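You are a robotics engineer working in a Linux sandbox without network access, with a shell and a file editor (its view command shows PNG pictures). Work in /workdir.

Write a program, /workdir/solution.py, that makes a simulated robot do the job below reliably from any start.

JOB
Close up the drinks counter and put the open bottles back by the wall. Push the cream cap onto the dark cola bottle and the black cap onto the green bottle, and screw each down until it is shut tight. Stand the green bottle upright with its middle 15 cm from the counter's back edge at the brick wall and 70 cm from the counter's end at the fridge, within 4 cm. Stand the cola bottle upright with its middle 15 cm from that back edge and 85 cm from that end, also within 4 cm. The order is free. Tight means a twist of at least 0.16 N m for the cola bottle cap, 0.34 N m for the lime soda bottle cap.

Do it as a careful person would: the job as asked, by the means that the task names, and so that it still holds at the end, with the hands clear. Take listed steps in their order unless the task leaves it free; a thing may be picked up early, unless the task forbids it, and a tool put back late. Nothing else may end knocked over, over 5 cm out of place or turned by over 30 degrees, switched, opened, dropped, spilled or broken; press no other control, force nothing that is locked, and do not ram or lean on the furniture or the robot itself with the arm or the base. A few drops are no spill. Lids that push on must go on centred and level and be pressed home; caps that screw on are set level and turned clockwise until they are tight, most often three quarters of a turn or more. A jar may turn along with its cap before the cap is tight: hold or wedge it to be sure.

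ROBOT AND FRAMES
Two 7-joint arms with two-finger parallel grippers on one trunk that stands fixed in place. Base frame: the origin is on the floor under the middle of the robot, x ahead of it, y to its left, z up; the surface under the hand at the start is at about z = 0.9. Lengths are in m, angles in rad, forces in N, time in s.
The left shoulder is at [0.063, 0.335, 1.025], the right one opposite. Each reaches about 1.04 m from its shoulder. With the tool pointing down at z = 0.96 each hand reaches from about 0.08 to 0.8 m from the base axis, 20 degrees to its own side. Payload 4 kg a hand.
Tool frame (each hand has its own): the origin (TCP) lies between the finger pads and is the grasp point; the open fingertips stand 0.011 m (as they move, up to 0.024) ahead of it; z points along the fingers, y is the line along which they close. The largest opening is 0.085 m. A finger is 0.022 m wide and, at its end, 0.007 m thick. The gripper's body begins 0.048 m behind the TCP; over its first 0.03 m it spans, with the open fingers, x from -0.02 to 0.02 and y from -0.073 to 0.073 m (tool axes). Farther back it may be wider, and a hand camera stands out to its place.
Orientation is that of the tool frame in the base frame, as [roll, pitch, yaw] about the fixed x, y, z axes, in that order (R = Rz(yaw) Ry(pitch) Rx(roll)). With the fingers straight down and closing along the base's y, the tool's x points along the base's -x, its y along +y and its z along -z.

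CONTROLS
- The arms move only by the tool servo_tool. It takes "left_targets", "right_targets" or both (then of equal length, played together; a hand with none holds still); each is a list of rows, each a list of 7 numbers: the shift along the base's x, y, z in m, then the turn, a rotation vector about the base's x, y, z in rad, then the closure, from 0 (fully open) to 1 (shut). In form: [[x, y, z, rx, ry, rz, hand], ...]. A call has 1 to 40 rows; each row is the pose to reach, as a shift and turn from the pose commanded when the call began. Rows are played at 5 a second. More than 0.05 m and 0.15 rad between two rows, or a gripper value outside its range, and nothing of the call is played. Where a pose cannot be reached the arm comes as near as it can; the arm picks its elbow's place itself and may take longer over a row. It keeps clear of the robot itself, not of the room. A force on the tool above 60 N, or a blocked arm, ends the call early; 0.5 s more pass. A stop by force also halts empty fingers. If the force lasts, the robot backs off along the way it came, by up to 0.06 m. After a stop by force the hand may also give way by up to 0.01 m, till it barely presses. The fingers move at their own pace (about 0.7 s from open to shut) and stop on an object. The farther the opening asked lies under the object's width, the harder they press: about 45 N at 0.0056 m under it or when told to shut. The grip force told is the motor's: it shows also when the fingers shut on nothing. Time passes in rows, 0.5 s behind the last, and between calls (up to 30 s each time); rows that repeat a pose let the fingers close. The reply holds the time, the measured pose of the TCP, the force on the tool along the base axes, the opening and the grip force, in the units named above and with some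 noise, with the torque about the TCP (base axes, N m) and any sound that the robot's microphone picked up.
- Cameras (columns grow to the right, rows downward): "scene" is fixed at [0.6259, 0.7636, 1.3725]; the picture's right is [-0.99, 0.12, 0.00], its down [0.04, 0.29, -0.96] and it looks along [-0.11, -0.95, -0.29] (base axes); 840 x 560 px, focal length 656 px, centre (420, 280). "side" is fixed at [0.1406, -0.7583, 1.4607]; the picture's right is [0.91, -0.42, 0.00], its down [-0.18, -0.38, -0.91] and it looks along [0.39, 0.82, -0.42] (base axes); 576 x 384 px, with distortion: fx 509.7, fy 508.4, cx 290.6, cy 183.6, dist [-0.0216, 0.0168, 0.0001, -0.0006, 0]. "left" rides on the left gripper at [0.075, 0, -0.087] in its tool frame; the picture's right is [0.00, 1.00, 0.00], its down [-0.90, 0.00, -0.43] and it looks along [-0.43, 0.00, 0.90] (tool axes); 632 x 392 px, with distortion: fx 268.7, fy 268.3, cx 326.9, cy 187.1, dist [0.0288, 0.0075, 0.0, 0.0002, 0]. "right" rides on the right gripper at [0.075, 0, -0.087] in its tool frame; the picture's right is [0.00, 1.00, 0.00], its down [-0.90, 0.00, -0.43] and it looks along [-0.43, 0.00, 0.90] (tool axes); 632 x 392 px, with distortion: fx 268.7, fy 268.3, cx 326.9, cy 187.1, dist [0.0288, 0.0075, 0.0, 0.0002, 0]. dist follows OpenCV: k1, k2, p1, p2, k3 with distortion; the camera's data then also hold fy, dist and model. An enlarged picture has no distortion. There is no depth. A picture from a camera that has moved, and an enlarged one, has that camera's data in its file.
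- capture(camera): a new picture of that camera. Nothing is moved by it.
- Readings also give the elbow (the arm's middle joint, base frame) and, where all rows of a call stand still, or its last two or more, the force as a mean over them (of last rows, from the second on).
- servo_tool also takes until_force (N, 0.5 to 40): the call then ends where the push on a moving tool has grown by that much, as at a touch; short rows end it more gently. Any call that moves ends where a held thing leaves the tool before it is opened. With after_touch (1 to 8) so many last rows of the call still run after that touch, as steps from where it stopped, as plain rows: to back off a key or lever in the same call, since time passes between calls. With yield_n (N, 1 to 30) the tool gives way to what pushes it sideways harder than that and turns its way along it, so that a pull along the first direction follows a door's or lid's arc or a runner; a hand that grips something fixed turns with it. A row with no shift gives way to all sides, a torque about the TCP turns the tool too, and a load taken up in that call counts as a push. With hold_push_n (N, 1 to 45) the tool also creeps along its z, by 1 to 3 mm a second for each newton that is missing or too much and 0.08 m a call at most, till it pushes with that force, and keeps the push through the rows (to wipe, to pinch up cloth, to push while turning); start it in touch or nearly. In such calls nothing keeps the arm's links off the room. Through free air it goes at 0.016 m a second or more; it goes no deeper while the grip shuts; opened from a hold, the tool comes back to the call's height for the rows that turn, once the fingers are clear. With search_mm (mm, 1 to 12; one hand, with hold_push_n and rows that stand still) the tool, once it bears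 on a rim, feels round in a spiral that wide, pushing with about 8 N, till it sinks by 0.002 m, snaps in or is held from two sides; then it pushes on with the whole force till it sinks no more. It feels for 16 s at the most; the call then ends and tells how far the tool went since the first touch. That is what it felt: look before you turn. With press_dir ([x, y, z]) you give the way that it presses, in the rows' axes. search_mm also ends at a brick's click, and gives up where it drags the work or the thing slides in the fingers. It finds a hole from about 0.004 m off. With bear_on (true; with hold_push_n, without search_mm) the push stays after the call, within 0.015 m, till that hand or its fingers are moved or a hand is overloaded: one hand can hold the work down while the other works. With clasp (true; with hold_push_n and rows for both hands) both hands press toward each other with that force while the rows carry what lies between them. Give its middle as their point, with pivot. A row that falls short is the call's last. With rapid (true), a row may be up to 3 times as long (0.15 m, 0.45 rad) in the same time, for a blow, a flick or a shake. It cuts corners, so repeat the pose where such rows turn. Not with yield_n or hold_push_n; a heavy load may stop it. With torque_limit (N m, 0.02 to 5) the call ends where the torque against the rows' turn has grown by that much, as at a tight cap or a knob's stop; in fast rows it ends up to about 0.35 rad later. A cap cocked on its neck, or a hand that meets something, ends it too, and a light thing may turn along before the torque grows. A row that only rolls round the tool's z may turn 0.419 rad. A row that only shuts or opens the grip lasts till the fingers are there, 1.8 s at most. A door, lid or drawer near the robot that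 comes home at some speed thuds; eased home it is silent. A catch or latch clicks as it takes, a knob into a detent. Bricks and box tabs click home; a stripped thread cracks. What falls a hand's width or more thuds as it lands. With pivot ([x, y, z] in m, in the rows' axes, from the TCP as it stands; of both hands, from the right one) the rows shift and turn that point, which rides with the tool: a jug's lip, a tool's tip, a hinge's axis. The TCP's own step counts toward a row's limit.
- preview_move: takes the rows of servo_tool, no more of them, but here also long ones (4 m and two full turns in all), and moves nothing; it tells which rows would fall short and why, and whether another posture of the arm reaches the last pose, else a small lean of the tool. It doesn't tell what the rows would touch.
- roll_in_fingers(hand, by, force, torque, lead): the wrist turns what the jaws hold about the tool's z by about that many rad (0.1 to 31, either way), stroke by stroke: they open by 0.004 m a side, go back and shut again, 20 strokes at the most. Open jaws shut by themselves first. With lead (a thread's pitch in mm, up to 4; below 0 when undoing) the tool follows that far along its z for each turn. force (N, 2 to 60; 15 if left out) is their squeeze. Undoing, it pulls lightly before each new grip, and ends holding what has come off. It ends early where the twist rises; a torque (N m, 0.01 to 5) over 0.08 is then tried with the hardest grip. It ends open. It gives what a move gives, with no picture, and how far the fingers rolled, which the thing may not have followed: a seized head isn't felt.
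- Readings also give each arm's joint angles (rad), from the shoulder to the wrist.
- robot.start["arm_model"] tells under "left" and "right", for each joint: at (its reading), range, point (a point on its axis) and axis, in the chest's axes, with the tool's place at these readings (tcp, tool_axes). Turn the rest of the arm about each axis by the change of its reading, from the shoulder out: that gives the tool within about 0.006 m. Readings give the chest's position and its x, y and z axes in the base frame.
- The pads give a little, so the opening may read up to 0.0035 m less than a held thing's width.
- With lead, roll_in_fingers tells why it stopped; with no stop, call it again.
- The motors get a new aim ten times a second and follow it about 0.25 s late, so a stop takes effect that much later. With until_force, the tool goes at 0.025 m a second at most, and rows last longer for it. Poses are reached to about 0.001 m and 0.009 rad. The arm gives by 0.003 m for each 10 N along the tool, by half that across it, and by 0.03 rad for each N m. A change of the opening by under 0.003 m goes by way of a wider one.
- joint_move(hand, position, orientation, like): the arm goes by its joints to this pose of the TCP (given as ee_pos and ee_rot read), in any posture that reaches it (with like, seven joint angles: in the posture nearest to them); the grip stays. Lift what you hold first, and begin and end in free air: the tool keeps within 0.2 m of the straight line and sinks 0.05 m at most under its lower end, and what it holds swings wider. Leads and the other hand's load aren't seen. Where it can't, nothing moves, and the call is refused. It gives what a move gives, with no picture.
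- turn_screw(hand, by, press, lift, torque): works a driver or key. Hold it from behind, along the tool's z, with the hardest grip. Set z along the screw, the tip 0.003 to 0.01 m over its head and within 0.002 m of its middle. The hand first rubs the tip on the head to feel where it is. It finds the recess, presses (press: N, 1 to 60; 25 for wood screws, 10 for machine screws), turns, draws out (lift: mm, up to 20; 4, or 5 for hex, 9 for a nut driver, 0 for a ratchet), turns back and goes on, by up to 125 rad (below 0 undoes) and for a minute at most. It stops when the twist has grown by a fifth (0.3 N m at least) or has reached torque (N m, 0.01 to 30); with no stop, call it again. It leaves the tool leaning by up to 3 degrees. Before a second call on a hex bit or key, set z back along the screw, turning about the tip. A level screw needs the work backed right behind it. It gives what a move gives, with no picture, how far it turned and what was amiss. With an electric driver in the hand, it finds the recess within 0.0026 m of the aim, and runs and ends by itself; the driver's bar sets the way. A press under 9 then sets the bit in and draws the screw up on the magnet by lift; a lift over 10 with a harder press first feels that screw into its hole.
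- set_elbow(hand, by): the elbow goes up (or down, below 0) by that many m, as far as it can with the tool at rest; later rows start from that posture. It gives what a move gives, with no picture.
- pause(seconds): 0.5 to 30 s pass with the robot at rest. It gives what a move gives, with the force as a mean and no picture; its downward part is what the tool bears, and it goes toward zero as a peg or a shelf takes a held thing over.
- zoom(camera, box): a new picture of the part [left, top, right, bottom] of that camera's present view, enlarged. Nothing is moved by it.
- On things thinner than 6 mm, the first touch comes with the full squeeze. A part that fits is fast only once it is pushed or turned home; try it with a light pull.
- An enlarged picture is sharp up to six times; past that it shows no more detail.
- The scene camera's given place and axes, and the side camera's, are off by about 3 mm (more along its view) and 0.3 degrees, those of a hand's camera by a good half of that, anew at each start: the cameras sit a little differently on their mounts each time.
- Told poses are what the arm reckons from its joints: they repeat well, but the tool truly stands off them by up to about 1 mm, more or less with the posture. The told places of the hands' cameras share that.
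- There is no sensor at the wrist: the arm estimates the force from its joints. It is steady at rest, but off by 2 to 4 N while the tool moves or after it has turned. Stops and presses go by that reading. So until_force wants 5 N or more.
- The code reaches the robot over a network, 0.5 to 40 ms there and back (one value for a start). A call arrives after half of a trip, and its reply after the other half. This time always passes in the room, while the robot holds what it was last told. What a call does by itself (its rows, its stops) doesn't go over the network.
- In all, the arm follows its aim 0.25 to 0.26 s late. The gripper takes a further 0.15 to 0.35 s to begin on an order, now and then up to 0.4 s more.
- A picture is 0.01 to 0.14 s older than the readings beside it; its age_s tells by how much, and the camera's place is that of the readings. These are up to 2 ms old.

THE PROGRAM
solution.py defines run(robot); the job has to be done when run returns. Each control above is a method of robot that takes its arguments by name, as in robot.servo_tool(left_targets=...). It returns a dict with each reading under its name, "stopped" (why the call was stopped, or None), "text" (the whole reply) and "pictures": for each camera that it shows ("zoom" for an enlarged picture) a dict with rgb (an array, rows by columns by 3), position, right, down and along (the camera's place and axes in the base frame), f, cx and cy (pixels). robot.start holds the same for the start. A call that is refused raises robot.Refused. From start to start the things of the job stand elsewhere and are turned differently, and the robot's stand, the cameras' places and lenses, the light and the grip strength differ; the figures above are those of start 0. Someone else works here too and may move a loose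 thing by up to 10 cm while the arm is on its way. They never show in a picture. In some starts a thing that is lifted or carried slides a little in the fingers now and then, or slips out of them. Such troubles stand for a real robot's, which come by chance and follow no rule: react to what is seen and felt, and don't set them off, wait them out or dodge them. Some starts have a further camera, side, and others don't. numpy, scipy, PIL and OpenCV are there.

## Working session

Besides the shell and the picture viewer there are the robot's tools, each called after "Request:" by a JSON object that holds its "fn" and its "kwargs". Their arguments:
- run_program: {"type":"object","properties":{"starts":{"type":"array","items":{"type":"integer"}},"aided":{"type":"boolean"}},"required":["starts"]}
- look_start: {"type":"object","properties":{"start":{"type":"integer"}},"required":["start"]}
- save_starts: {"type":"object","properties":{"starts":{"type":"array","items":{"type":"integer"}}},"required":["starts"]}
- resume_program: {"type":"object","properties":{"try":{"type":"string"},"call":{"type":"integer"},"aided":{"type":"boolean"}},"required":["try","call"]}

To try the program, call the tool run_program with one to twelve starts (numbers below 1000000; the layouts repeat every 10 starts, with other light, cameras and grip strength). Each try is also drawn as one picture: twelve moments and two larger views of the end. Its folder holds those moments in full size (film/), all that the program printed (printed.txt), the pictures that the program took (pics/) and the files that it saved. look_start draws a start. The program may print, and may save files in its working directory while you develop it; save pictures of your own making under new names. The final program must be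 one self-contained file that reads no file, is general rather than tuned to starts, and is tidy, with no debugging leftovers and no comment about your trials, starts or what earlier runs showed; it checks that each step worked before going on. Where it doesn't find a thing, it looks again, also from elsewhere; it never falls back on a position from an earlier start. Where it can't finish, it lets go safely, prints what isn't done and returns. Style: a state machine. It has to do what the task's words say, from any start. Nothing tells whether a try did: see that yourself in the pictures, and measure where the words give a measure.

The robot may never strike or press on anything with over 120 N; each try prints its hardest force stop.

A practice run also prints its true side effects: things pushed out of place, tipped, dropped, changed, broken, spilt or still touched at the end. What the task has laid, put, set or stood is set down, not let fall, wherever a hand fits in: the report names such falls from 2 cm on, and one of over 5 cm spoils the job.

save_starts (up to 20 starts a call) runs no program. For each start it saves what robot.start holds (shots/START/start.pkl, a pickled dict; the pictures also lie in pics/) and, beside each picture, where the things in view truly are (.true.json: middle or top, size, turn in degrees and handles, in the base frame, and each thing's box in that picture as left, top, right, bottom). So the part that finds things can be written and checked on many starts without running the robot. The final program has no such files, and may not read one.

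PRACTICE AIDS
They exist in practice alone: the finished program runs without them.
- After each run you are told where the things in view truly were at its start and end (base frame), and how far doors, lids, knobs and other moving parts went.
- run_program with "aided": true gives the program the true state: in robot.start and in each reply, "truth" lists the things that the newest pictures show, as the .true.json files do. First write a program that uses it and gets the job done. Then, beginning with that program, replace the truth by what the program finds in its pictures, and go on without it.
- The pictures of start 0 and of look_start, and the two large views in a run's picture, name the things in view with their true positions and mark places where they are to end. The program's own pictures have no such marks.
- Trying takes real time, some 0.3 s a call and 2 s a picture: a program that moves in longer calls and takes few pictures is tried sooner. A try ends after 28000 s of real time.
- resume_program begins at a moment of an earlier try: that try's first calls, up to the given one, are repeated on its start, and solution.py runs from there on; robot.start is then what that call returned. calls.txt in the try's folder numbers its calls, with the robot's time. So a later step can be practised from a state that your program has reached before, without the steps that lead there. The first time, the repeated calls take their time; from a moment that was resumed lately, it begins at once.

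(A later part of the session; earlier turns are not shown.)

Request:
{"fn": "run_program", "kwargs": {"starts": [60,61,62,63,64,65,66,67,68,69], "aided": true}}

```text
start 60: the program crashed; ended at 330 s after 161 calls; force stops 0; side effects: none; picture: runs/043_start60/film.png
truly, at the start (base frame, m): cola bottle middle [0.54, 0.111, 0.987], turned 59.0 degrees; lime soda bottle middle [0.599, -0.095, 0.998], turned 37.0 degrees; counter top [0.61, 0.138, 0.9], turned -90.0 degrees; cola bottle cap middle [0.41, 0.09, 0.907], turned -90.0 degrees; lime soda bottle cap middle [0.41, -0.27, 0.907], turned -90.0 degrees; stirrer tub lid middle [0.579, -0.31, 0.904], turned -90.0 degrees
truly, at the end (base frame, m): cola bottle middle [0.599, 0.092, 0.987], turned 60.0 degrees; lime soda bottle middle [0.44, 0.006, 0.998], turned -22.0 degrees; counter top [0.61, 0.138, 0.9], turned -90.0 degrees; lime soda bottle cap middle [0.44, 0.006, 1.092], turned 34.0 degrees; cola bottle cap middle [0.41, 0.09, 0.907], turned -90.0 degrees; stirrer tub lid middle [0.579, -0.31, 0.904], turned -90.0 degrees; coffee stirrer middle [0.741, -0.362, 0.959], turned 52.0 degrees; coffee stirrer middle [0.728, -0.371, 0.958], turned 84.0 degrees; coffee stirrer middle [0.74, -0.365, 0.959], turned 58.0 degrees; coffee stirrer middle [0.718, -0.383, 0.958], turned 105.0 degrees; mug middle [0.65, 0.35, 0.947], turned -110.0 degrees; coffee stirrer middle [0.736, -0.373, 0.956], turned 93.0 degrees; coffee stirrer middle [0.725, -0.382, 0.956], turned 110.0 degrees; coffee stirrer middle [0.746, -0.367, 0.957], turned 58.0 degrees; coffee stirrer middle [0.742, -0.37, 0.956], turned 45.0 degrees; coffee stirrer middle [0.715, -0.392, 0.958], turned 126.0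 degrees
truly, parts that move: kettle switch turns from 0 (shut) to 14 (open) degrees: 0 at the start, 0 to 0 on the way, 0 at the end
Traceback (most recent call last):
  File "solution.py", line 1565, in run
    _run(_Proxy(robot))
    ~~~~^^^^^^^^^^^^^^^
  File "solution.py", line 1597, in _run
    s = Shuffle(robot); s.run(); print('--- job')
                        ~~~~~^^
  File "solution.py", line 1043, in run
    state = state()
  File "solution.py", line 1586, in plan
    a = H.arm[h]; h0, r0 = cap_grasp(a, self.counter, self.bottles, b.cap_xy)
                           ~~~~~~~~~^^^^^^^^^^^^^^^^^^^^^^^^^^^^^^^^^^^^^^^^^
  File "solution.py", line 978, in cap_grasp
    headings = bearing(cap_xy - arm.shoulder[:2]) + np.arange(2.6, -2.7, -0.4)
                       ~~~~~~~^~~~~~~~~~~~~~~~~~
TypeError: unsupported operand type(s) for -: 'NoneType' and 'float'

start 61: the program crashed; ended at 353 s after 174 calls; force stops 0; side effects: none; picture: runs/043_start61/film.png
truly, at the start (base frame, m): cola bottle middle [0.525, 0.186, 0.987], turned -92.0 degrees; lime soda bottle middle [0.496, 0.085, 0.998], turned 103.0 degrees; counter top [0.61, 0.137, 0.9], turned -90.0 degrees; cola bottle cap middle [0.41, 0.261, 0.907], turned -90.0 degrees; lime soda bottle cap middle [0.41, -0.099, 0.907], turned -90.0 degrees; paper cup middle [0.55, 0.48, 0.956], turned -90.0 degrees; mug middle [0.65, 0.35, 0.947], turned -110.0 degrees; stirrer tub lid middle [0.579, -0.311, 0.904], turned -90.0 degrees; tall glass middle [0.52, 0.61, 0.975], turned -90.0 degrees
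truly, at the end (base frame, m): cola bottle middle [0.652, 0.091, 0.987], turned -68.0 degrees; lime soda bottle middle [0.378, -0.305, 0.998], turned 71.0 degrees; counter top [0.61, 0.137, 0.9], turned -90.0 degrees; lime soda bottle cap middle [0.378, -0.305, 1.092], turned 19.0 degrees; cola bottle cap middle [0.41, 0.261, 0.907], turned -90.0 degrees; stirrer tub lid middle [0.579, -0.311, 0.904], turned -90.0 degrees; coffee stirrer middle [0.741, -0.362, 0.959], turned 52.0 degrees; coffee stirrer middle [0.728, -0.372, 0.958], turned 84.0 degrees; coffee stirrer middle [0.74, -0.365, 0.959], turned 58.0 degrees; coffee stirrer middle [0.718, -0.383, 0.958], turned 105.0 degrees; mug middle [0.65, 0.35, 0.947], turned -110.0 degrees; coffee stirrer middle [0.742, -0.37, 0.956], turned 45.0 degrees; coffee stirrer middle [0.757, -0.365, 0.958], turned 28.0 degrees; coffee stirrer middle [0.71, -0.405, 0.96], turned 160.0 degrees; paper cup middle [0.55, 0.48, 0.956], turned -90.0 degrees; water bottle cap middle [0.939, -0.213, 1.104], turned -85.0 degrees
truly, parts that move: kettle lid turns from 0 (shut) to 82 (open) degrees: -0 at the start, -0 to -0 on the way, -0 at the end; kettle switch turns from 0 (shut) to 14 (open) degrees: 0 at the start, 0 to 0 on the way, 0 at the end
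Traceback (most recent call last):
  File "solution.py", line 1565, in run
    _run(_Proxy(robot))
    ~~~~^^^^^^^^^^^^^^^
  File "solution.py", line 1597, in _run
    s = Shuffle(robot); s.run(); print('--- job')
                        ~~~~~^^
  File "solution.py", line 1043, in run
    state = state()
  File "solution.py", line 1586, in plan
    a = H.arm[h]; h0, r0 = cap_grasp(a, self.counter, self.bottles, b.cap_xy)
                           ~~~~~~~~~^^^^^^^^^^^^^^^^^^^^^^^^^^^^^^^^^^^^^^^^^
  File "solution.py", line 978, in cap_grasp
    headings = bearing(cap_xy - arm.shoulder[:2]) + np.arange(2.6, -2.7, -0.4)
                       ~~~~~~~^~~~~~~~~~~~~~~~~~
TypeError: unsupported operand type(s) for -: 'NoneType' and 'float'

start 62: the program crashed; ended at 363 s after 166 calls; force stops 0; side effects: none; picture: runs/043_start62/film.png
truly, at the start (base frame, m): cola bottle middle [0.285, -0.159, 0.987], turned 67.0 degrees; lime soda bottle middle [0.402, -0.277, 0.998], turned 120.0 degrees; counter top [0.61, 0.087, 0.9], turned -90.0 degrees; lime soda bottle cap middle [0.328, -0.26, 0.907], turned -90.0 degrees; cola bottle cap middle [0.328, 0.1, 0.907], turned -90.0 degrees; stirrer tub lid middle [0.579, -0.361, 0.904], turned -90.0 degrees; straw dispenser lid middle [0.503, -0.588, 0.914], turned -117.0 degrees; mug middle [0.65, 0.3, 0.947], turned -110.0 degrees
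truly, at the end (base frame, m): cola bottle middle [0.578, -0.003, 0.987], turned -173.0 degrees; lime soda bottle middle [0.329, 0.198, 0.998], turned 163.0 degrees; counter top [0.61, 0.087, 0.9], turned -90.0 degrees; lime soda bottle cap middle [0.329, 0.198, 1.092], turned -111.0 degrees; paper cup middle [0.55, 0.43, 0.956], turned -90.0 degrees; cola bottle cap middle [0.328, 0.1, 0.907], turned -90.0 degrees; mug middle [0.65, 0.3, 0.947], turned -110.0 degrees; stirrer tub lid middle [0.579, -0.361, 0.904], turned -90.0 degrees; water bottle cap middle [0.857, -0.374, 1.104], turned -85.0 degrees; coffee jar lid middle [0.8, 0.285, 1.053], turned -90.0 degrees; coffee stirrer middle [0.741, -0.412, 0.959], turned 52.0 degrees; coffee stirrer middle [0.74, -0.415, 0.959], turned 58.0 degrees; coffee stirrer middle [0.728, -0.422, 0.958], turned 84.0 degrees; coffee stirrer middle [0.718, -0.433, 0.958], turned 105.0 degrees; coffee stirrer middle [0.746, -0.417, 0.957], turned 58.0 degrees; coffee stirrer middle [0.736, -0.423, 0.956], turned 93.0 degrees
truly, parts that move: kettle lid turns from 0 (shut) to 82 (open) degrees: -0 at the start, -0 to -0 on the way, -0 at the end; kettle switch turns from 0 (shut) to 14 (open) degrees: 0 at the start, 0 to 0 on the way, 0 at the end; top wide unit drawer slides from 0 (shut) to 685 (open) mm: 0 at the start, 0 to 0 on the way, 0 at the end; second wide unit drawer slides from 0 (shut) to 685 (open) mm: 0 at the start, 0 to 0 on the way, 0 at the end
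Traceback (most recent call last):
  File "solution.py", line 1565, in run
    _run(_Proxy(robot))
    ~~~~^^^^^^^^^^^^^^^
  File "solution.py", line 1597, in _run
    s = Shuffle(robot); s.run(); print('--- job')
                        ~~~~~^^
  File "solution.py", line 1043, in run
    state = state()
  File "solution.py", line 1586, in plan
    a = H.arm[h]; h0, r0 = cap_grasp(a, self.counter, self.bottles, b.cap_xy)
                           ~~~~~~~~~^^^^^^^^^^^^^^^^^^^^^^^^^^^^^^^^^^^^^^^^^
  File "solution.py", line 978, in cap_grasp
    headings = bearing(cap_xy - arm.shoulder[:2]) + np.arange(2.6, -2.7, -0.4)
                       ~~~~~~~^~~~~~~~~~~~~~~~~~
TypeError: unsupported operand type(s) for -: 'NoneType' and 'float'

start 63: the program ran to its end; ended at 912 s after 439 calls; force stops 0; side effects: none; picture: runs/043_start63/film.png
truly, at the start (base frame, m): cola bottle middle [0.491, 0.109, 0.987], turned 138.0 degrees; lime soda bottle middle [0.673, 0.061, 0.998], turned 42.0 degrees; counter top [0.66, 0.137, 0.9], turned -90.0 degrees; lime soda bottle cap middle [0.46, -0.094, 0.907], turned -90.0 degrees; cola bottle cap middle [0.46, 0.266, 0.907], turned -90.0 degrees; stirrer tub lid middle [0.629, -0.311, 0.904], turned -90.0 degrees
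truly, at the end (base frame, m): cola bottle middle [0.951, 0.028, 0.987], turned 119.0 degrees; lime soda bottle middle [0.952, -0.103, 0.998], turned 79.0 degrees; counter top [0.66, 0.137, 0.9], turned -90.0 degrees; stirrer tub lid middle [0.629, -0.311, 0.904], turned -90.0 degrees; coffee stirrer middle [0.778, -0.372, 0.958], turned 84.0 degrees; coffee stirrer middle [0.768, -0.383, 0.958], turned 105.0 degrees; coffee stirrer middle [0.791, -0.362, 0.959], turned 52.0 degrees; coffee stirrer middle [0.79, -0.365, 0.959], turned 58.0 degrees; coffee stirrer middle [0.765, -0.392, 0.958], turned 126.0 degrees; coffee stirrer middle [0.775, -0.383, 0.956], turned 110.0 degrees; coffee stirrer middle [0.786, -0.373, 0.956], turned 93.0 degrees; coffee stirrer middle [0.772, -0.389, 0.957], turned 133.0 degrees; paper cup middle [0.6, 0.48, 0.956], turned -90.0 degrees; coffee stirrer middle [0.792, -0.37, 0.956], turned 45.0 degrees; coffee stirrer middle [0.76, -0.405, 0.96], turned 160.0 degrees; coffee stirrer middle [0.796, -0.367, 0.957], turned 58.0 degrees
truly, parts that move: kettle lid turns from 0 (shut) to 82 (open) degrees: -0 at the start, -0 to -0 on the way, -0 at the end; kettle switch turns from 0 (shut) to 14 (open) degrees: 0 at the start, 0 to 0 on the way, 0 at the end; outlet reset button slides from 0 (shut) to 2 (open) mm: 0 at the start, 0 to 0 on the way, 0 at the end; outlet test button slides from 0 (shut) to 2 (open) mm: 0 at the start, 0 to 0 on the way, 0 at the end
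carry: there is no clear way for the cola bottle
Not done: the black cap is not tight on the green bottle.
Not done: the green bottle was not seen standing at its place by the wall.
Not done: the cream cap is not tight on the cola bottle.
Not done: the cola bottle was not seen standing at its place by the wall.
--- job

start 64: the program crashed; ended at 435 s after 215 calls; force stops 0; side effects: none; picture: runs/043_start64/film.png
truly, at the start (base frame, m): cola bottle middle [0.366, 0.096, 0.987], turned -27.0 degrees; lime soda bottle middle [0.667, 0.078, 0.998], turned -17.0 degrees; counter top [0.61, 0.087, 0.9], turned -90.0 degrees; lime soda bottle cap middle [0.41, -0.16, 0.907], turned -90.0 degrees; cola bottle cap middle [0.41, 0.2, 0.907], turned -90.0 degrees; paper cup middle [0.55, 0.43, 0.956], turned -90.0 degrees; stirrer tub lid middle [0.579, -0.361, 0.904], turned -90.0 degrees; mug middle [0.65, 0.3, 0.947], turned -110.0 degrees
truly, at the end (base frame, m): cola bottle middle [0.489, 0.218, 0.987], turned -36.0 degrees; lime soda bottle middle [0.55, 0.016, 0.998], turned -45.0 degrees; counter top [0.61, 0.087, 0.9], turned -90.0 degrees; cola bottle cap middle [0.489, 0.218, 1.071], turned -21.0 degrees; lime soda bottle cap middle [0.55, 0.016, 1.092], turned 93.0 degrees; paper cup middle [0.55, 0.43, 0.956], turned -90.0 degrees; mug middle [0.65, 0.3, 0.947], turned -110.0 degrees; stirrer tub lid middle [0.579, -0.361, 0.904], turned -90.0 degrees; coffee jar lid middle [0.8, 0.285, 1.053], turned -90.0 degrees; coffee stirrer middle [0.741, -0.412, 0.959], turned 52.0 degrees; coffee stirrer middle [0.74, -0.415, 0.959], turned 58.0 degrees; coffee stirrer middle [0.728, -0.422, 0.958], turned 84.0 degrees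; water bottle cap middle [0.939, -0.274, 1.104], turned -85.0 degrees; coffee stirrer middle [0.718, -0.433, 0.958], turned 105.0 degrees; coffee stirrer middle [0.746, -0.417, 0.957], turned 58.0 degrees; coffee stirrer middle [0.736, -0.423, 0.956], turned 93.0 degrees
truly, parts that move: kettle switch turns from 0 (shut) to 14 (open) degrees: 0 at the start, 0 to 0 on the way, 0 at the end; kettle lid turns from 0 (shut) to 82 (open) degrees: -0 at the start, -0 to -0 on the way, -0 at the end
Traceback (most recent call last):
  File "solution.py", line 1565, in run
    _run(_Proxy(robot))
    ~~~~^^^^^^^^^^^^^^^
  File "solution.py", line 1597, in _run
    s = Shuffle(robot); s.run(); print('--- job')
                        ~~~~~^^
  File "solution.py", line 1043, in run
    state = state()
  File "solution.py", line 1586, in plan
    a = H.arm[h]; h0, r0 = cap_grasp(a, self.counter, self.bottles, b.cap_xy)
                           ~~~~~~~~~^^^^^^^^^^^^^^^^^^^^^^^^^^^^^^^^^^^^^^^^^
  File "solution.py", line 978, in cap_grasp
    headings = bearing(cap_xy - arm.shoulder[:2]) + np.arange(2.6, -2.7, -0.4)
                       ~~~~~~~^~~~~~~~~~~~~~~~~~
TypeError: unsupported operand type(s) for -: 'NoneType' and 'float'

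start 65: the program crashed; ended at 329 s after 162 calls; force stops 0; side effects: none; picture: runs/043_start65/film.png
truly, at the start (base frame, m): cola bottle middle [0.545, -0.027, 0.987], turned -152.0 degrees; lime soda bottle middle [0.397, -0.304, 0.998], turned 64.0 degrees; counter top [0.61, 0.137, 0.9], turned -90.0 degrees; cola bottle cap middle [0.329, 0.15, 0.907], turned -90.0 degrees; lime soda bottle cap middle [0.329, -0.21, 0.907], turned -90.0 degrees
truly, at the end (base frame, m): cola bottle middle [0.586, 0.012, 0.987], turned -149.0 degrees; lime soda bottle middle [0.483, -0.171, 0.998], turned 90.0 degrees; counter top [0.61, 0.137, 0.9], turned -90.0 degrees; lime soda bottle cap middle [0.483, -0.171, 1.092], turned 86.0 degrees; stirrer tub lid middle [0.579, -0.311, 0.904], turned -90.0 degrees; cola bottle cap middle [0.329, 0.15, 0.907], turned -90.0 degrees; water bottle cap middle [0.858, -0.324, 1.104], turned -85.0 degrees; coffee stirrer middle [0.741, -0.362, 0.959], turned 52.0 degrees; coffee stirrer middle [0.728, -0.372, 0.958], turned 84.0 degrees; coffee stirrer middle [0.74, -0.365, 0.959], turned 58.0 degrees; coffee stirrer middle [0.718, -0.383, 0.958], turned 105.0 degrees; mug middle [0.65, 0.35, 0.947], turned -110.0 degrees; coffee stirrer middle [0.736, -0.373, 0.956], turned 93.0 degrees; coffee stirrer middle [0.725, -0.382, 0.956], turned 110.0 degrees; coffee stirrer middle [0.746, -0.367, 0.957], turned 58.0 degrees; coffee stirrer middle [0.715, -0.392, 0.958], turned 126.0 degrees
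truly, parts that move: kettle lid turns from 0 (shut) to 82 (open) degrees: -0 at the start, -0 to -0 on the way, -0 at the end; kettle switch turns from 0 (shut) to 14 (open) degrees: 0 at the start, 0 to 0 on the way, 0 at the end; second wide unit drawer slides from 0 (shut) to 685 (open) mm: 0 at the start, 0 to 0 on the way, 0 at the end
Traceback (most recent call last):
  File "solution.py", line 1565, in run
    _run(_Proxy(robot))
    ~~~~^^^^^^^^^^^^^^^
  File "solution.py", line 1597, in _run
    s = Shuffle(robot); s.run(); print('--- job')
                        ~~~~~^^
  File "solution.py", line 1043, in run
    state = state()
  File "solution.py", line 1586, in plan
    a = H.arm[h]; h0, r0 = cap_grasp(a, self.counter, self.bottles, b.cap_xy)
                           ~~~~~~~~~^^^^^^^^^^^^^^^^^^^^^^^^^^^^^^^^^^^^^^^^^
  File "solution.py", line 978, in cap_grasp
    headings = bearing(cap_xy - arm.shoulder[:2]) + np.arange(2.6, -2.7, -0.4)
                       ~~~~~~~^~~~~~~~~~~~~~~~~~
TypeError: unsupported operand type(s) for -: 'NoneType' and 'float'

start 66: the program crashed; ended at 341 s after 158 calls; force stops 0; side effects: none; picture: runs/043_start66/film.png
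truly, at the start (base frame, m): cola bottle middle [0.641, 0.153, 0.987], turned -71.0 degrees; lime soda bottle middle [0.408, -0.005, 0.998], turned -56.0 degrees; counter top [0.61, 0.237, 0.9], turned -90.0 degrees; lime soda bottle cap middle [0.41, -0.164, 0.907], turned -90.0 degrees; cola bottle cap middle [0.41, 0.196, 0.907], turned -90.0 degrees; stirrer tub lid middle [0.579, -0.211, 0.904], turned -90.0 degrees
truly, at the end (base frame, m): cola bottle middle [0.604, 0.013, 0.988], turned -67.0 degrees; lime soda bottle middle [0.537, 0.193, 0.998], turned -46.0 degrees; counter top [0.61, 0.237, 0.9], turned -90.0 degrees; lime soda bottle cap middle [0.537, 0.193, 1.092], turned 33.0 degrees; stirrer tub lid middle [0.579, -0.211, 0.904], turned -90.0 degrees; cola bottle cap middle [0.41, 0.196, 0.907], turned -90.0 degrees; coffee stirrer middle [0.718, -0.283, 0.958], turned 105.0 degrees; coffee stirrer middle [0.728, -0.272, 0.958], turned 84.0 degrees; coffee stirrer middle [0.715, -0.292, 0.958], turned 126.0 degrees; coffee stirrer middle [0.71, -0.305, 0.96], turned 160.0 degrees; coffee stirrer middle [0.74, -0.265, 0.959], turned 58.0 degrees; coffee stirrer middle [0.741, -0.262, 0.959], turned 52.0 degrees; coffee stirrer middle [0.725, -0.282, 0.956], turned 110.0 degrees; coffee stirrer middle [0.714, -0.303, 0.959], turned 136.0 degrees; coffee stirrer middle [0.722, -0.289, 0.957], turned 133.0 degrees; coffee stirrer middle [0.736, -0.273, 0.956], turned 93.0 degrees
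truly, parts that move: front dispenser knob turns from 0 (shut) to 165 (open) degrees: 0 at the start, 0 to 0 on the way, 0 at the end; top wide unit drawer slides from 0 (shut) to 685 (open) mm: 0 at the start, 0 to 0 on the way, 0 at the end; second wide unit drawer slides from 0 (shut) to 685 (open) mm: 0 at the start, 0 to 0 on the way, 0 at the end
Traceback (most recent call last):
  File "solution.py", line 1565, in run
    _run(_Proxy(robot))
    ~~~~^^^^^^^^^^^^^^^
  File "solution.py", line 1597, in _run
    s = Shuffle(robot); s.run(); print('--- job')
                        ~~~~~^^
  File "solution.py", line 1043, in run
    state = state()
  File "solution.py", line 1586, in plan
    a = H.arm[h]; h0, r0 = cap_grasp(a, self.counter, self.bottles, b.cap_xy)
                           ~~~~~~~~~^^^^^^^^^^^^^^^^^^^^^^^^^^^^^^^^^^^^^^^^^
  File "solution.py", line 978, in cap_grasp
    headings = bearing(cap_xy - arm.shoulder[:2]) + np.arange(2.6, -2.7, -0.4)
                       ~~~~~~~^~~~~~~~~~~~~~~~~~
TypeError: unsupported operand type(s) for -: 'NoneType' and 'float'

start 67: the program crashed; ended at 329 s after 161 calls; force stops 0; side effects: none; picture: runs/043_start67/film.png
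truly, at the start (base frame, m): cola bottle middle [0.394, -0.026, 0.987], turned -146.0 degrees; lime soda bottle middle [0.425, -0.207, 0.998], turned -78.0 degrees; counter top [0.61, 0.137, 0.9], turned -90.0 degrees; lime soda bottle cap middle [0.362, -0.21, 0.907], turned -90.0 degrees; cola bottle cap middle [0.362, 0.15, 0.907], turned -90.0 degrees; stirrer tub lid middle [0.579, -0.311, 0.904], turned -90.0 degrees; straw dispenser lid middle [0.503, -0.538, 0.914], turned -117.0 degrees; coffee stirrer middle [0.71, -0.405, 0.96], turned 160.0 degrees; coffee stirrer middle [0.715, -0.392, 0.958], turned 126.0 degrees; coffee stirrer middle [0.718, -0.383, 0.958], turned 105.0 degrees; coffee stirrer middle [0.714, -0.403, 0.959], turned 136.0 degrees; coffee stirrer middle [0.722, -0.389, 0.957], turned 133.0 degrees; coffee stirrer middle [0.728, -0.372, 0.958], turned 84.0 degrees; coffee stirrer middle [0.72, -0.399, 0.957], turned 144.0 degrees; coffee stirrer middle [0.725, -0.382, 0.956], turned 110.0 degrees
truly, at the end (base frame, m): cola bottle middle [0.572, 0.032, 0.987], turned -120.0 degrees; lime soda bottle middle [0.586, -0.167, 0.998], turned -33.0 degrees; counter top [0.61, 0.137, 0.9], turned -90.0 degrees; lime soda bottle cap middle [0.586, -0.167, 1.092], turned 12.0 degrees; cola bottle cap middle [0.362, 0.15, 0.907], turned -90.0 degrees; stirrer tub lid middle [0.579, -0.311, 0.904], turned -90.0 degrees; coffee stirrer middle [0.741, -0.362, 0.959], turned 52.0 degrees; coffee stirrer middle [0.728, -0.372, 0.958], turned 84.0 degrees; coffee stirrer middle [0.74, -0.365, 0.959], turned 58.0 degrees; coffee stirrer middle [0.718, -0.383, 0.958], turned 105.0 degrees; mug middle [0.65, 0.35, 0.947], turned -110.0 degrees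; coffee stirrer middle [0.736, -0.373, 0.956], turned 93.0 degrees; coffee stirrer middle [0.725, -0.382, 0.956], turned 110.0 degrees; water bottle cap middle [0.891, -0.324, 1.104], turned -85.0 degrees; coffee stirrer middle [0.746, -0.367, 0.957], turned 58.0 degrees; coffee stirrer middle [0.742, -0.37, 0.956], turned 45.0 degrees
truly, parts that move: kettle lid turns from 0 (shut) to 82 (open) degrees: -0 at the start, -0 to -0 on the way, -0 at the end; kettle switch turns from 0 (shut) to 14 (open) degrees: 0 at the start, 0 to 0 on the way, 0 at the end; second wide unit drawer slides from 0 (shut) to 685 (open) mm: 0 at the start, 0 to 0 on the way, 0 at the end
Traceback (most recent call last):
  File "solution.py", line 1565, in run
    _run(_Proxy(robot))
    ~~~~^^^^^^^^^^^^^^^
  File "solution.py", line 1597, in _run
    s = Shuffle(robot); s.run(); print('--- job')
                        ~~~~~^^
  File "solution.py", line 1043, in run
    state = state()
  File "solution.py", line 1586, in plan
    a = H.arm[h]; h0, r0 = cap_grasp(a, self.counter, self.bottles, b.cap_xy)
                           ~~~~~~~~~^^^^^^^^^^^^^^^^^^^^^^^^^^^^^^^^^^^^^^^^^
  File "solution.py", line 978, in cap_grasp
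    headings = bearing(cap_xy - arm.shoulder[:2]) + np.arange(2.6, -2.7, -0.4)
                       ~~~~~~~^~~~~~~~~~~~~~~~~~
TypeError: unsupported operand type(s) for -: 'NoneType' and 'float'

start 68: the program ran to its end; ended at 738 s after 346 calls; force stops 0; side effects: none; picture: runs/043_start68/film.png
truly, at the start (base frame, m): cola bottle middle [0.635, 0.024, 0.987], turned 79.0 degrees; lime soda bottle middle [0.516, -0.025, 0.998], turned 92.0 degrees; counter top [0.61, 0.087, 0.9], turned -90.0 degrees; cola bottle cap middle [0.348, 0.1, 0.907], turned -90.0 degrees; lime soda bottle cap middle [0.348, -0.26, 0.907], turned -90.0 degrees; stirrer tub lid middle [0.579, -0.361, 0.904], turned -90.0 degrees; mug middle [0.65, 0.3, 0.947], turned -110.0 degrees
truly, at the end (base frame, m): cola bottle middle [0.902, -0.017, 0.987], turned 11.0 degrees; lime soda bottle middle [0.9, -0.168, 0.998], turned 155.0 degrees; counter top [0.61, 0.087, 0.9], turned -90.0 degrees; coffee jar lid middle [0.8, 0.285, 1.053], turned -90.0 degrees; mug middle [0.65, 0.3, 0.947], turned -110.0 degrees; coffee jar middle [0.8, 0.285, 0.981], turned -90.0 degrees; stirrer tub lid middle [0.579, -0.361, 0.904], turned -90.0 degrees; paper cup middle [0.55, 0.43, 0.956], turned -90.0 degrees; cola bottle cap middle [0.902, -0.017, 1.071], turned -45.0 degrees; coffee stirrer middle [0.718, -0.433, 0.958], turned 105.0 degrees; coffee stirrer middle [0.728, -0.422, 0.958], turned 84.0 degrees; coffee stirrer middle [0.715, -0.442, 0.958], turned 126.0 degrees; coffee stirrer middle [0.741, -0.412, 0.959], turned 52.0 degrees; coffee stirrer middle [0.74, -0.415, 0.959], turned 58.0 degrees; coffee stirrer middle [0.71, -0.455, 0.96],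 turned 160.0 degrees; coffee stirrer middle [0.725, -0.432, 0.956], turned 110.0 degrees
truly, parts that move: kettle lid turns from 0 (shut) to 82 (open) degrees: -0 at the start, -0 to -0 on the way, -0 at the end; kettle switch turns from 0 (shut) to 14 (open) degrees: 0 at the start, 0 to 0 on the way, 0 at the end
Not done: the black cap is not tight on the green bottle.
Not done: the green bottle was not seen standing at its place by the wall.
Not done: the cream cap is not tight on the cola bottle.
Not done: the cola bottle was not seen standing at its place by the wall.
--- job

start 69: the program crashed; ended at 333 s after 161 calls; force stops 0; side effects: none; picture: runs/043_start69/film.png
truly, at the start (base frame, m): cola bottle middle [0.518, 0.062, 0.987], turned -165.0 degrees; lime soda bottle middle [0.635, 0.037, 0.998], turned 14.0 degrees; counter top [0.61, 0.187, 0.9], turned -90.0 degrees; cola bottle cap middle [0.41, 0.165, 0.907], turned -90.0 degrees; lime soda bottle cap middle [0.41, -0.195, 0.907], turned -90.0 degrees; stirrer tub lid middle [0.579, -0.261, 0.904], turned -90.0 degrees
truly, at the end (base frame, m): cola bottle middle [0.577, 0.001, 0.987], turned -166.0 degrees; lime soda bottle middle [0.334, 0.157, 0.998], turned -131.0 degrees; counter top [0.61, 0.187, 0.9], turned -90.0 degrees; lime soda bottle cap middle [0.334, 0.157, 1.092], turned 35.0 degrees; cola bottle cap middle [0.41, 0.165, 0.907], turned -90.0 degrees; stirrer tub lid middle [0.579, -0.261, 0.904], turned -90.0 degrees; coffee stirrer middle [0.728, -0.322, 0.958], turned 84.0 degrees; coffee stirrer middle [0.718, -0.333, 0.958], turned 105.0 degrees; coffee stirrer middle [0.741, -0.312, 0.959], turned 52.0 degrees; coffee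 stirrer middle [0.74, -0.315, 0.959], turned 58.0 degrees; coffee stirrer middle [0.715, -0.342, 0.958], turned 126.0 degrees; coffee stirrer middle [0.725, -0.332, 0.956], turned 110.0 degrees; coffee stirrer middle [0.736, -0.323, 0.956], turned 93.0 degrees; coffee stirrer middle [0.722, -0.339, 0.957], turned 133.0 degrees; coffee stirrer middle [0.71, -0.355, 0.96], turned 160.0 degrees; coffee stirrer middle [0.742, -0.32, 0.956], turned 45.0 degrees
truly, parts that move: kettle lid turns from 0 (shut) to 82 (open) degrees: -0 at the start, -0 to -0 on the way, -0 at the end; front dispenser knob turns from 0 (shut) to 165 (open) degrees: 0 at the start, 0 to 0 on the way, 0 at the end
Traceback (most recent call last):
  File "solution.py", line 1565, in run
    _run(_Proxy(robot))
    ~~~~^^^^^^^^^^^^^^^
  File "solution.py", line 1597, in _run
    s = Shuffle(robot); s.run(); print('--- job')
                        ~~~~~^^
  File "solution.py", line 1043, in run
    state = state()
  File "solution.py", line 1586, in plan
    a = H.arm[h]; h0, r0 = cap_grasp(a, self.counter, self.bottles, b.cap_xy)
                           ~~~~~~~~~^^^^^^^^^^^^^^^^^^^^^^^^^^^^^^^^^^^^^^^^^
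  File "solution.py", line 978, in cap_grasp
    headings = bearing(cap_xy - arm.shoulder[:2]) + np.arange(2.6, -2.7, -0.4)
                       ~~~~~~~^~~~~~~~~~~~~~~~~~
TypeError: unsupported operand type(s) for -: 'NoneType' and 'float'
```

```bash
cd /workdir && ls && wc -l src/* && cat build.sh && cat dev/shuffle.py && ls runs | tail -30
```

```text
__pycache__
build.sh
dev
pics
runs
shots
solution.py
src
src_013
src_041
start0
tmp
  147 src/a_head.py
  299 src/b_view.py
  171 src/c_counter.py
  195 src/d_arms.py
  177 src/e_plan.py
  518 src/f_job.py
 1507 total
#!/bin/bash
# build.sh dev [hitches] | final
cd /workdir
if [ "$1" = final ]; then cat src/[a-y]_*.py | grep -v '^ *note(' > solution.py
else (cat src/[a-y]_*.py; echo "DEV_HITCHES=${2:-99}"; cat dev/wrap.py $3) > solution.py; fi
python3 -m py_compile solution.py && wc -l solution.py

_rng = np.random.default_rng()
class Shuffle(Job):
    def survey_again(self): return None
    def plan(self):
        if not hasattr(self, 'left_over'): self.left_over = list(_rng.permutation(self.bottles)) * 1; self.skips = 0
        H = self.hands
        while self.left_over:
            b = self.left_over.pop(0); o = [x for x in self.bottles if x is not b][0]
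            R = {h: Routes(H.arm[h], self.counter, self.bottles, b, self.loose_caps()) for h in HANDS}
            for _ in range(60):
                b.goal = np.array([_rng.uniform(.28, .7), _rng.uniform(-.33, .25)])
                if norm(b.goal - o.xy) < .095 or min(norm(b.goal - c) for c in self.loose_caps()) < .062 or self.counter.bare_around(b.goal[None])[0] < .045: continue
                c, w, h = min(((*R[h].to_goal(R[h].doors(b.xy)), h) for h in HANDS), key=lambda x: x[0])
                if c < 4.5:
                    self.bottle, self.holder, self.capper, self.spot, self.surveys = b, h, OTHER[h], np.append(b.xy, w[0, 2]), 0
                    _log('      # SHUFFLE', b.name, b.goal, c); return self.take_bottle
            self.skips += 1
            if self.skips == 1: self.left_over.append(b)
        for b, h in zip(self.bottles, ('right', 'left')):
            a = H.arm[h]; h0, r0 = cap_grasp(a, self.counter, self.bottles, b.cap_xy)
            to = b.cap_xy + _rng.uniform(.04, .1) * along(_rng.uniform(0, 6.28)); h1, r1 = cap_grasp(a, self.counter, self.bottles, to)
            if min(r0, r1) < 0.01 or self.counter.bare_around(to[None])[0] < .04: continue
            _log('      # SHUFFLE', b.cap_name, to)
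            H.swing(OTHER[h], mirrored(OTHER[h], PARKED)); H.swing(h, mirrored(h, LOOK_DOWN)); H.grip(h, CAP_OPENING)
            H.glide(h, over(a, b.cap_xy, .25, h0), over(a, b.cap_xy, .05, h0)); H.glide(h, over(a, b.cap_xy, .025, h0), speed=.05); H.grip(h, 0)
            try: H.glide(h, over(a, b.cap_xy, .25, h0), over(a, to, .25, h1), over(a, to, .027, h1), speed=.12)
            except Hitch as e: _log('      # SHUFFLE', e)
            H.grip(h, CAP_OPENING); H.glide(h, self.risen(h)); H.swing(h, mirrored(h, LOOK_DOWN))
        for h in HANDS: H.swing(h, mirrored(h, LOOK_DOWN)); H.grip(h, WIDEST)
def _run(robot):
    s = Shuffle(robot); s.run(); print('--- job')
    j = Job(robot); j.hands.reading = s.hands.reading; j.run()
041_start32
041_start33
041_start34
041_start35
041_start36
041_start37
041_start38
041_start39
042_start40
042_start41
042_start42
042_start43
042_start44
042_start45
042_start46
042_start47
042_start48
042_start49
042_start53
042_start56
043_start60
043_start61
043_start62
043_start63
043_start64
043_start65
043_start66
043_start67
043_start68
043_start69
```

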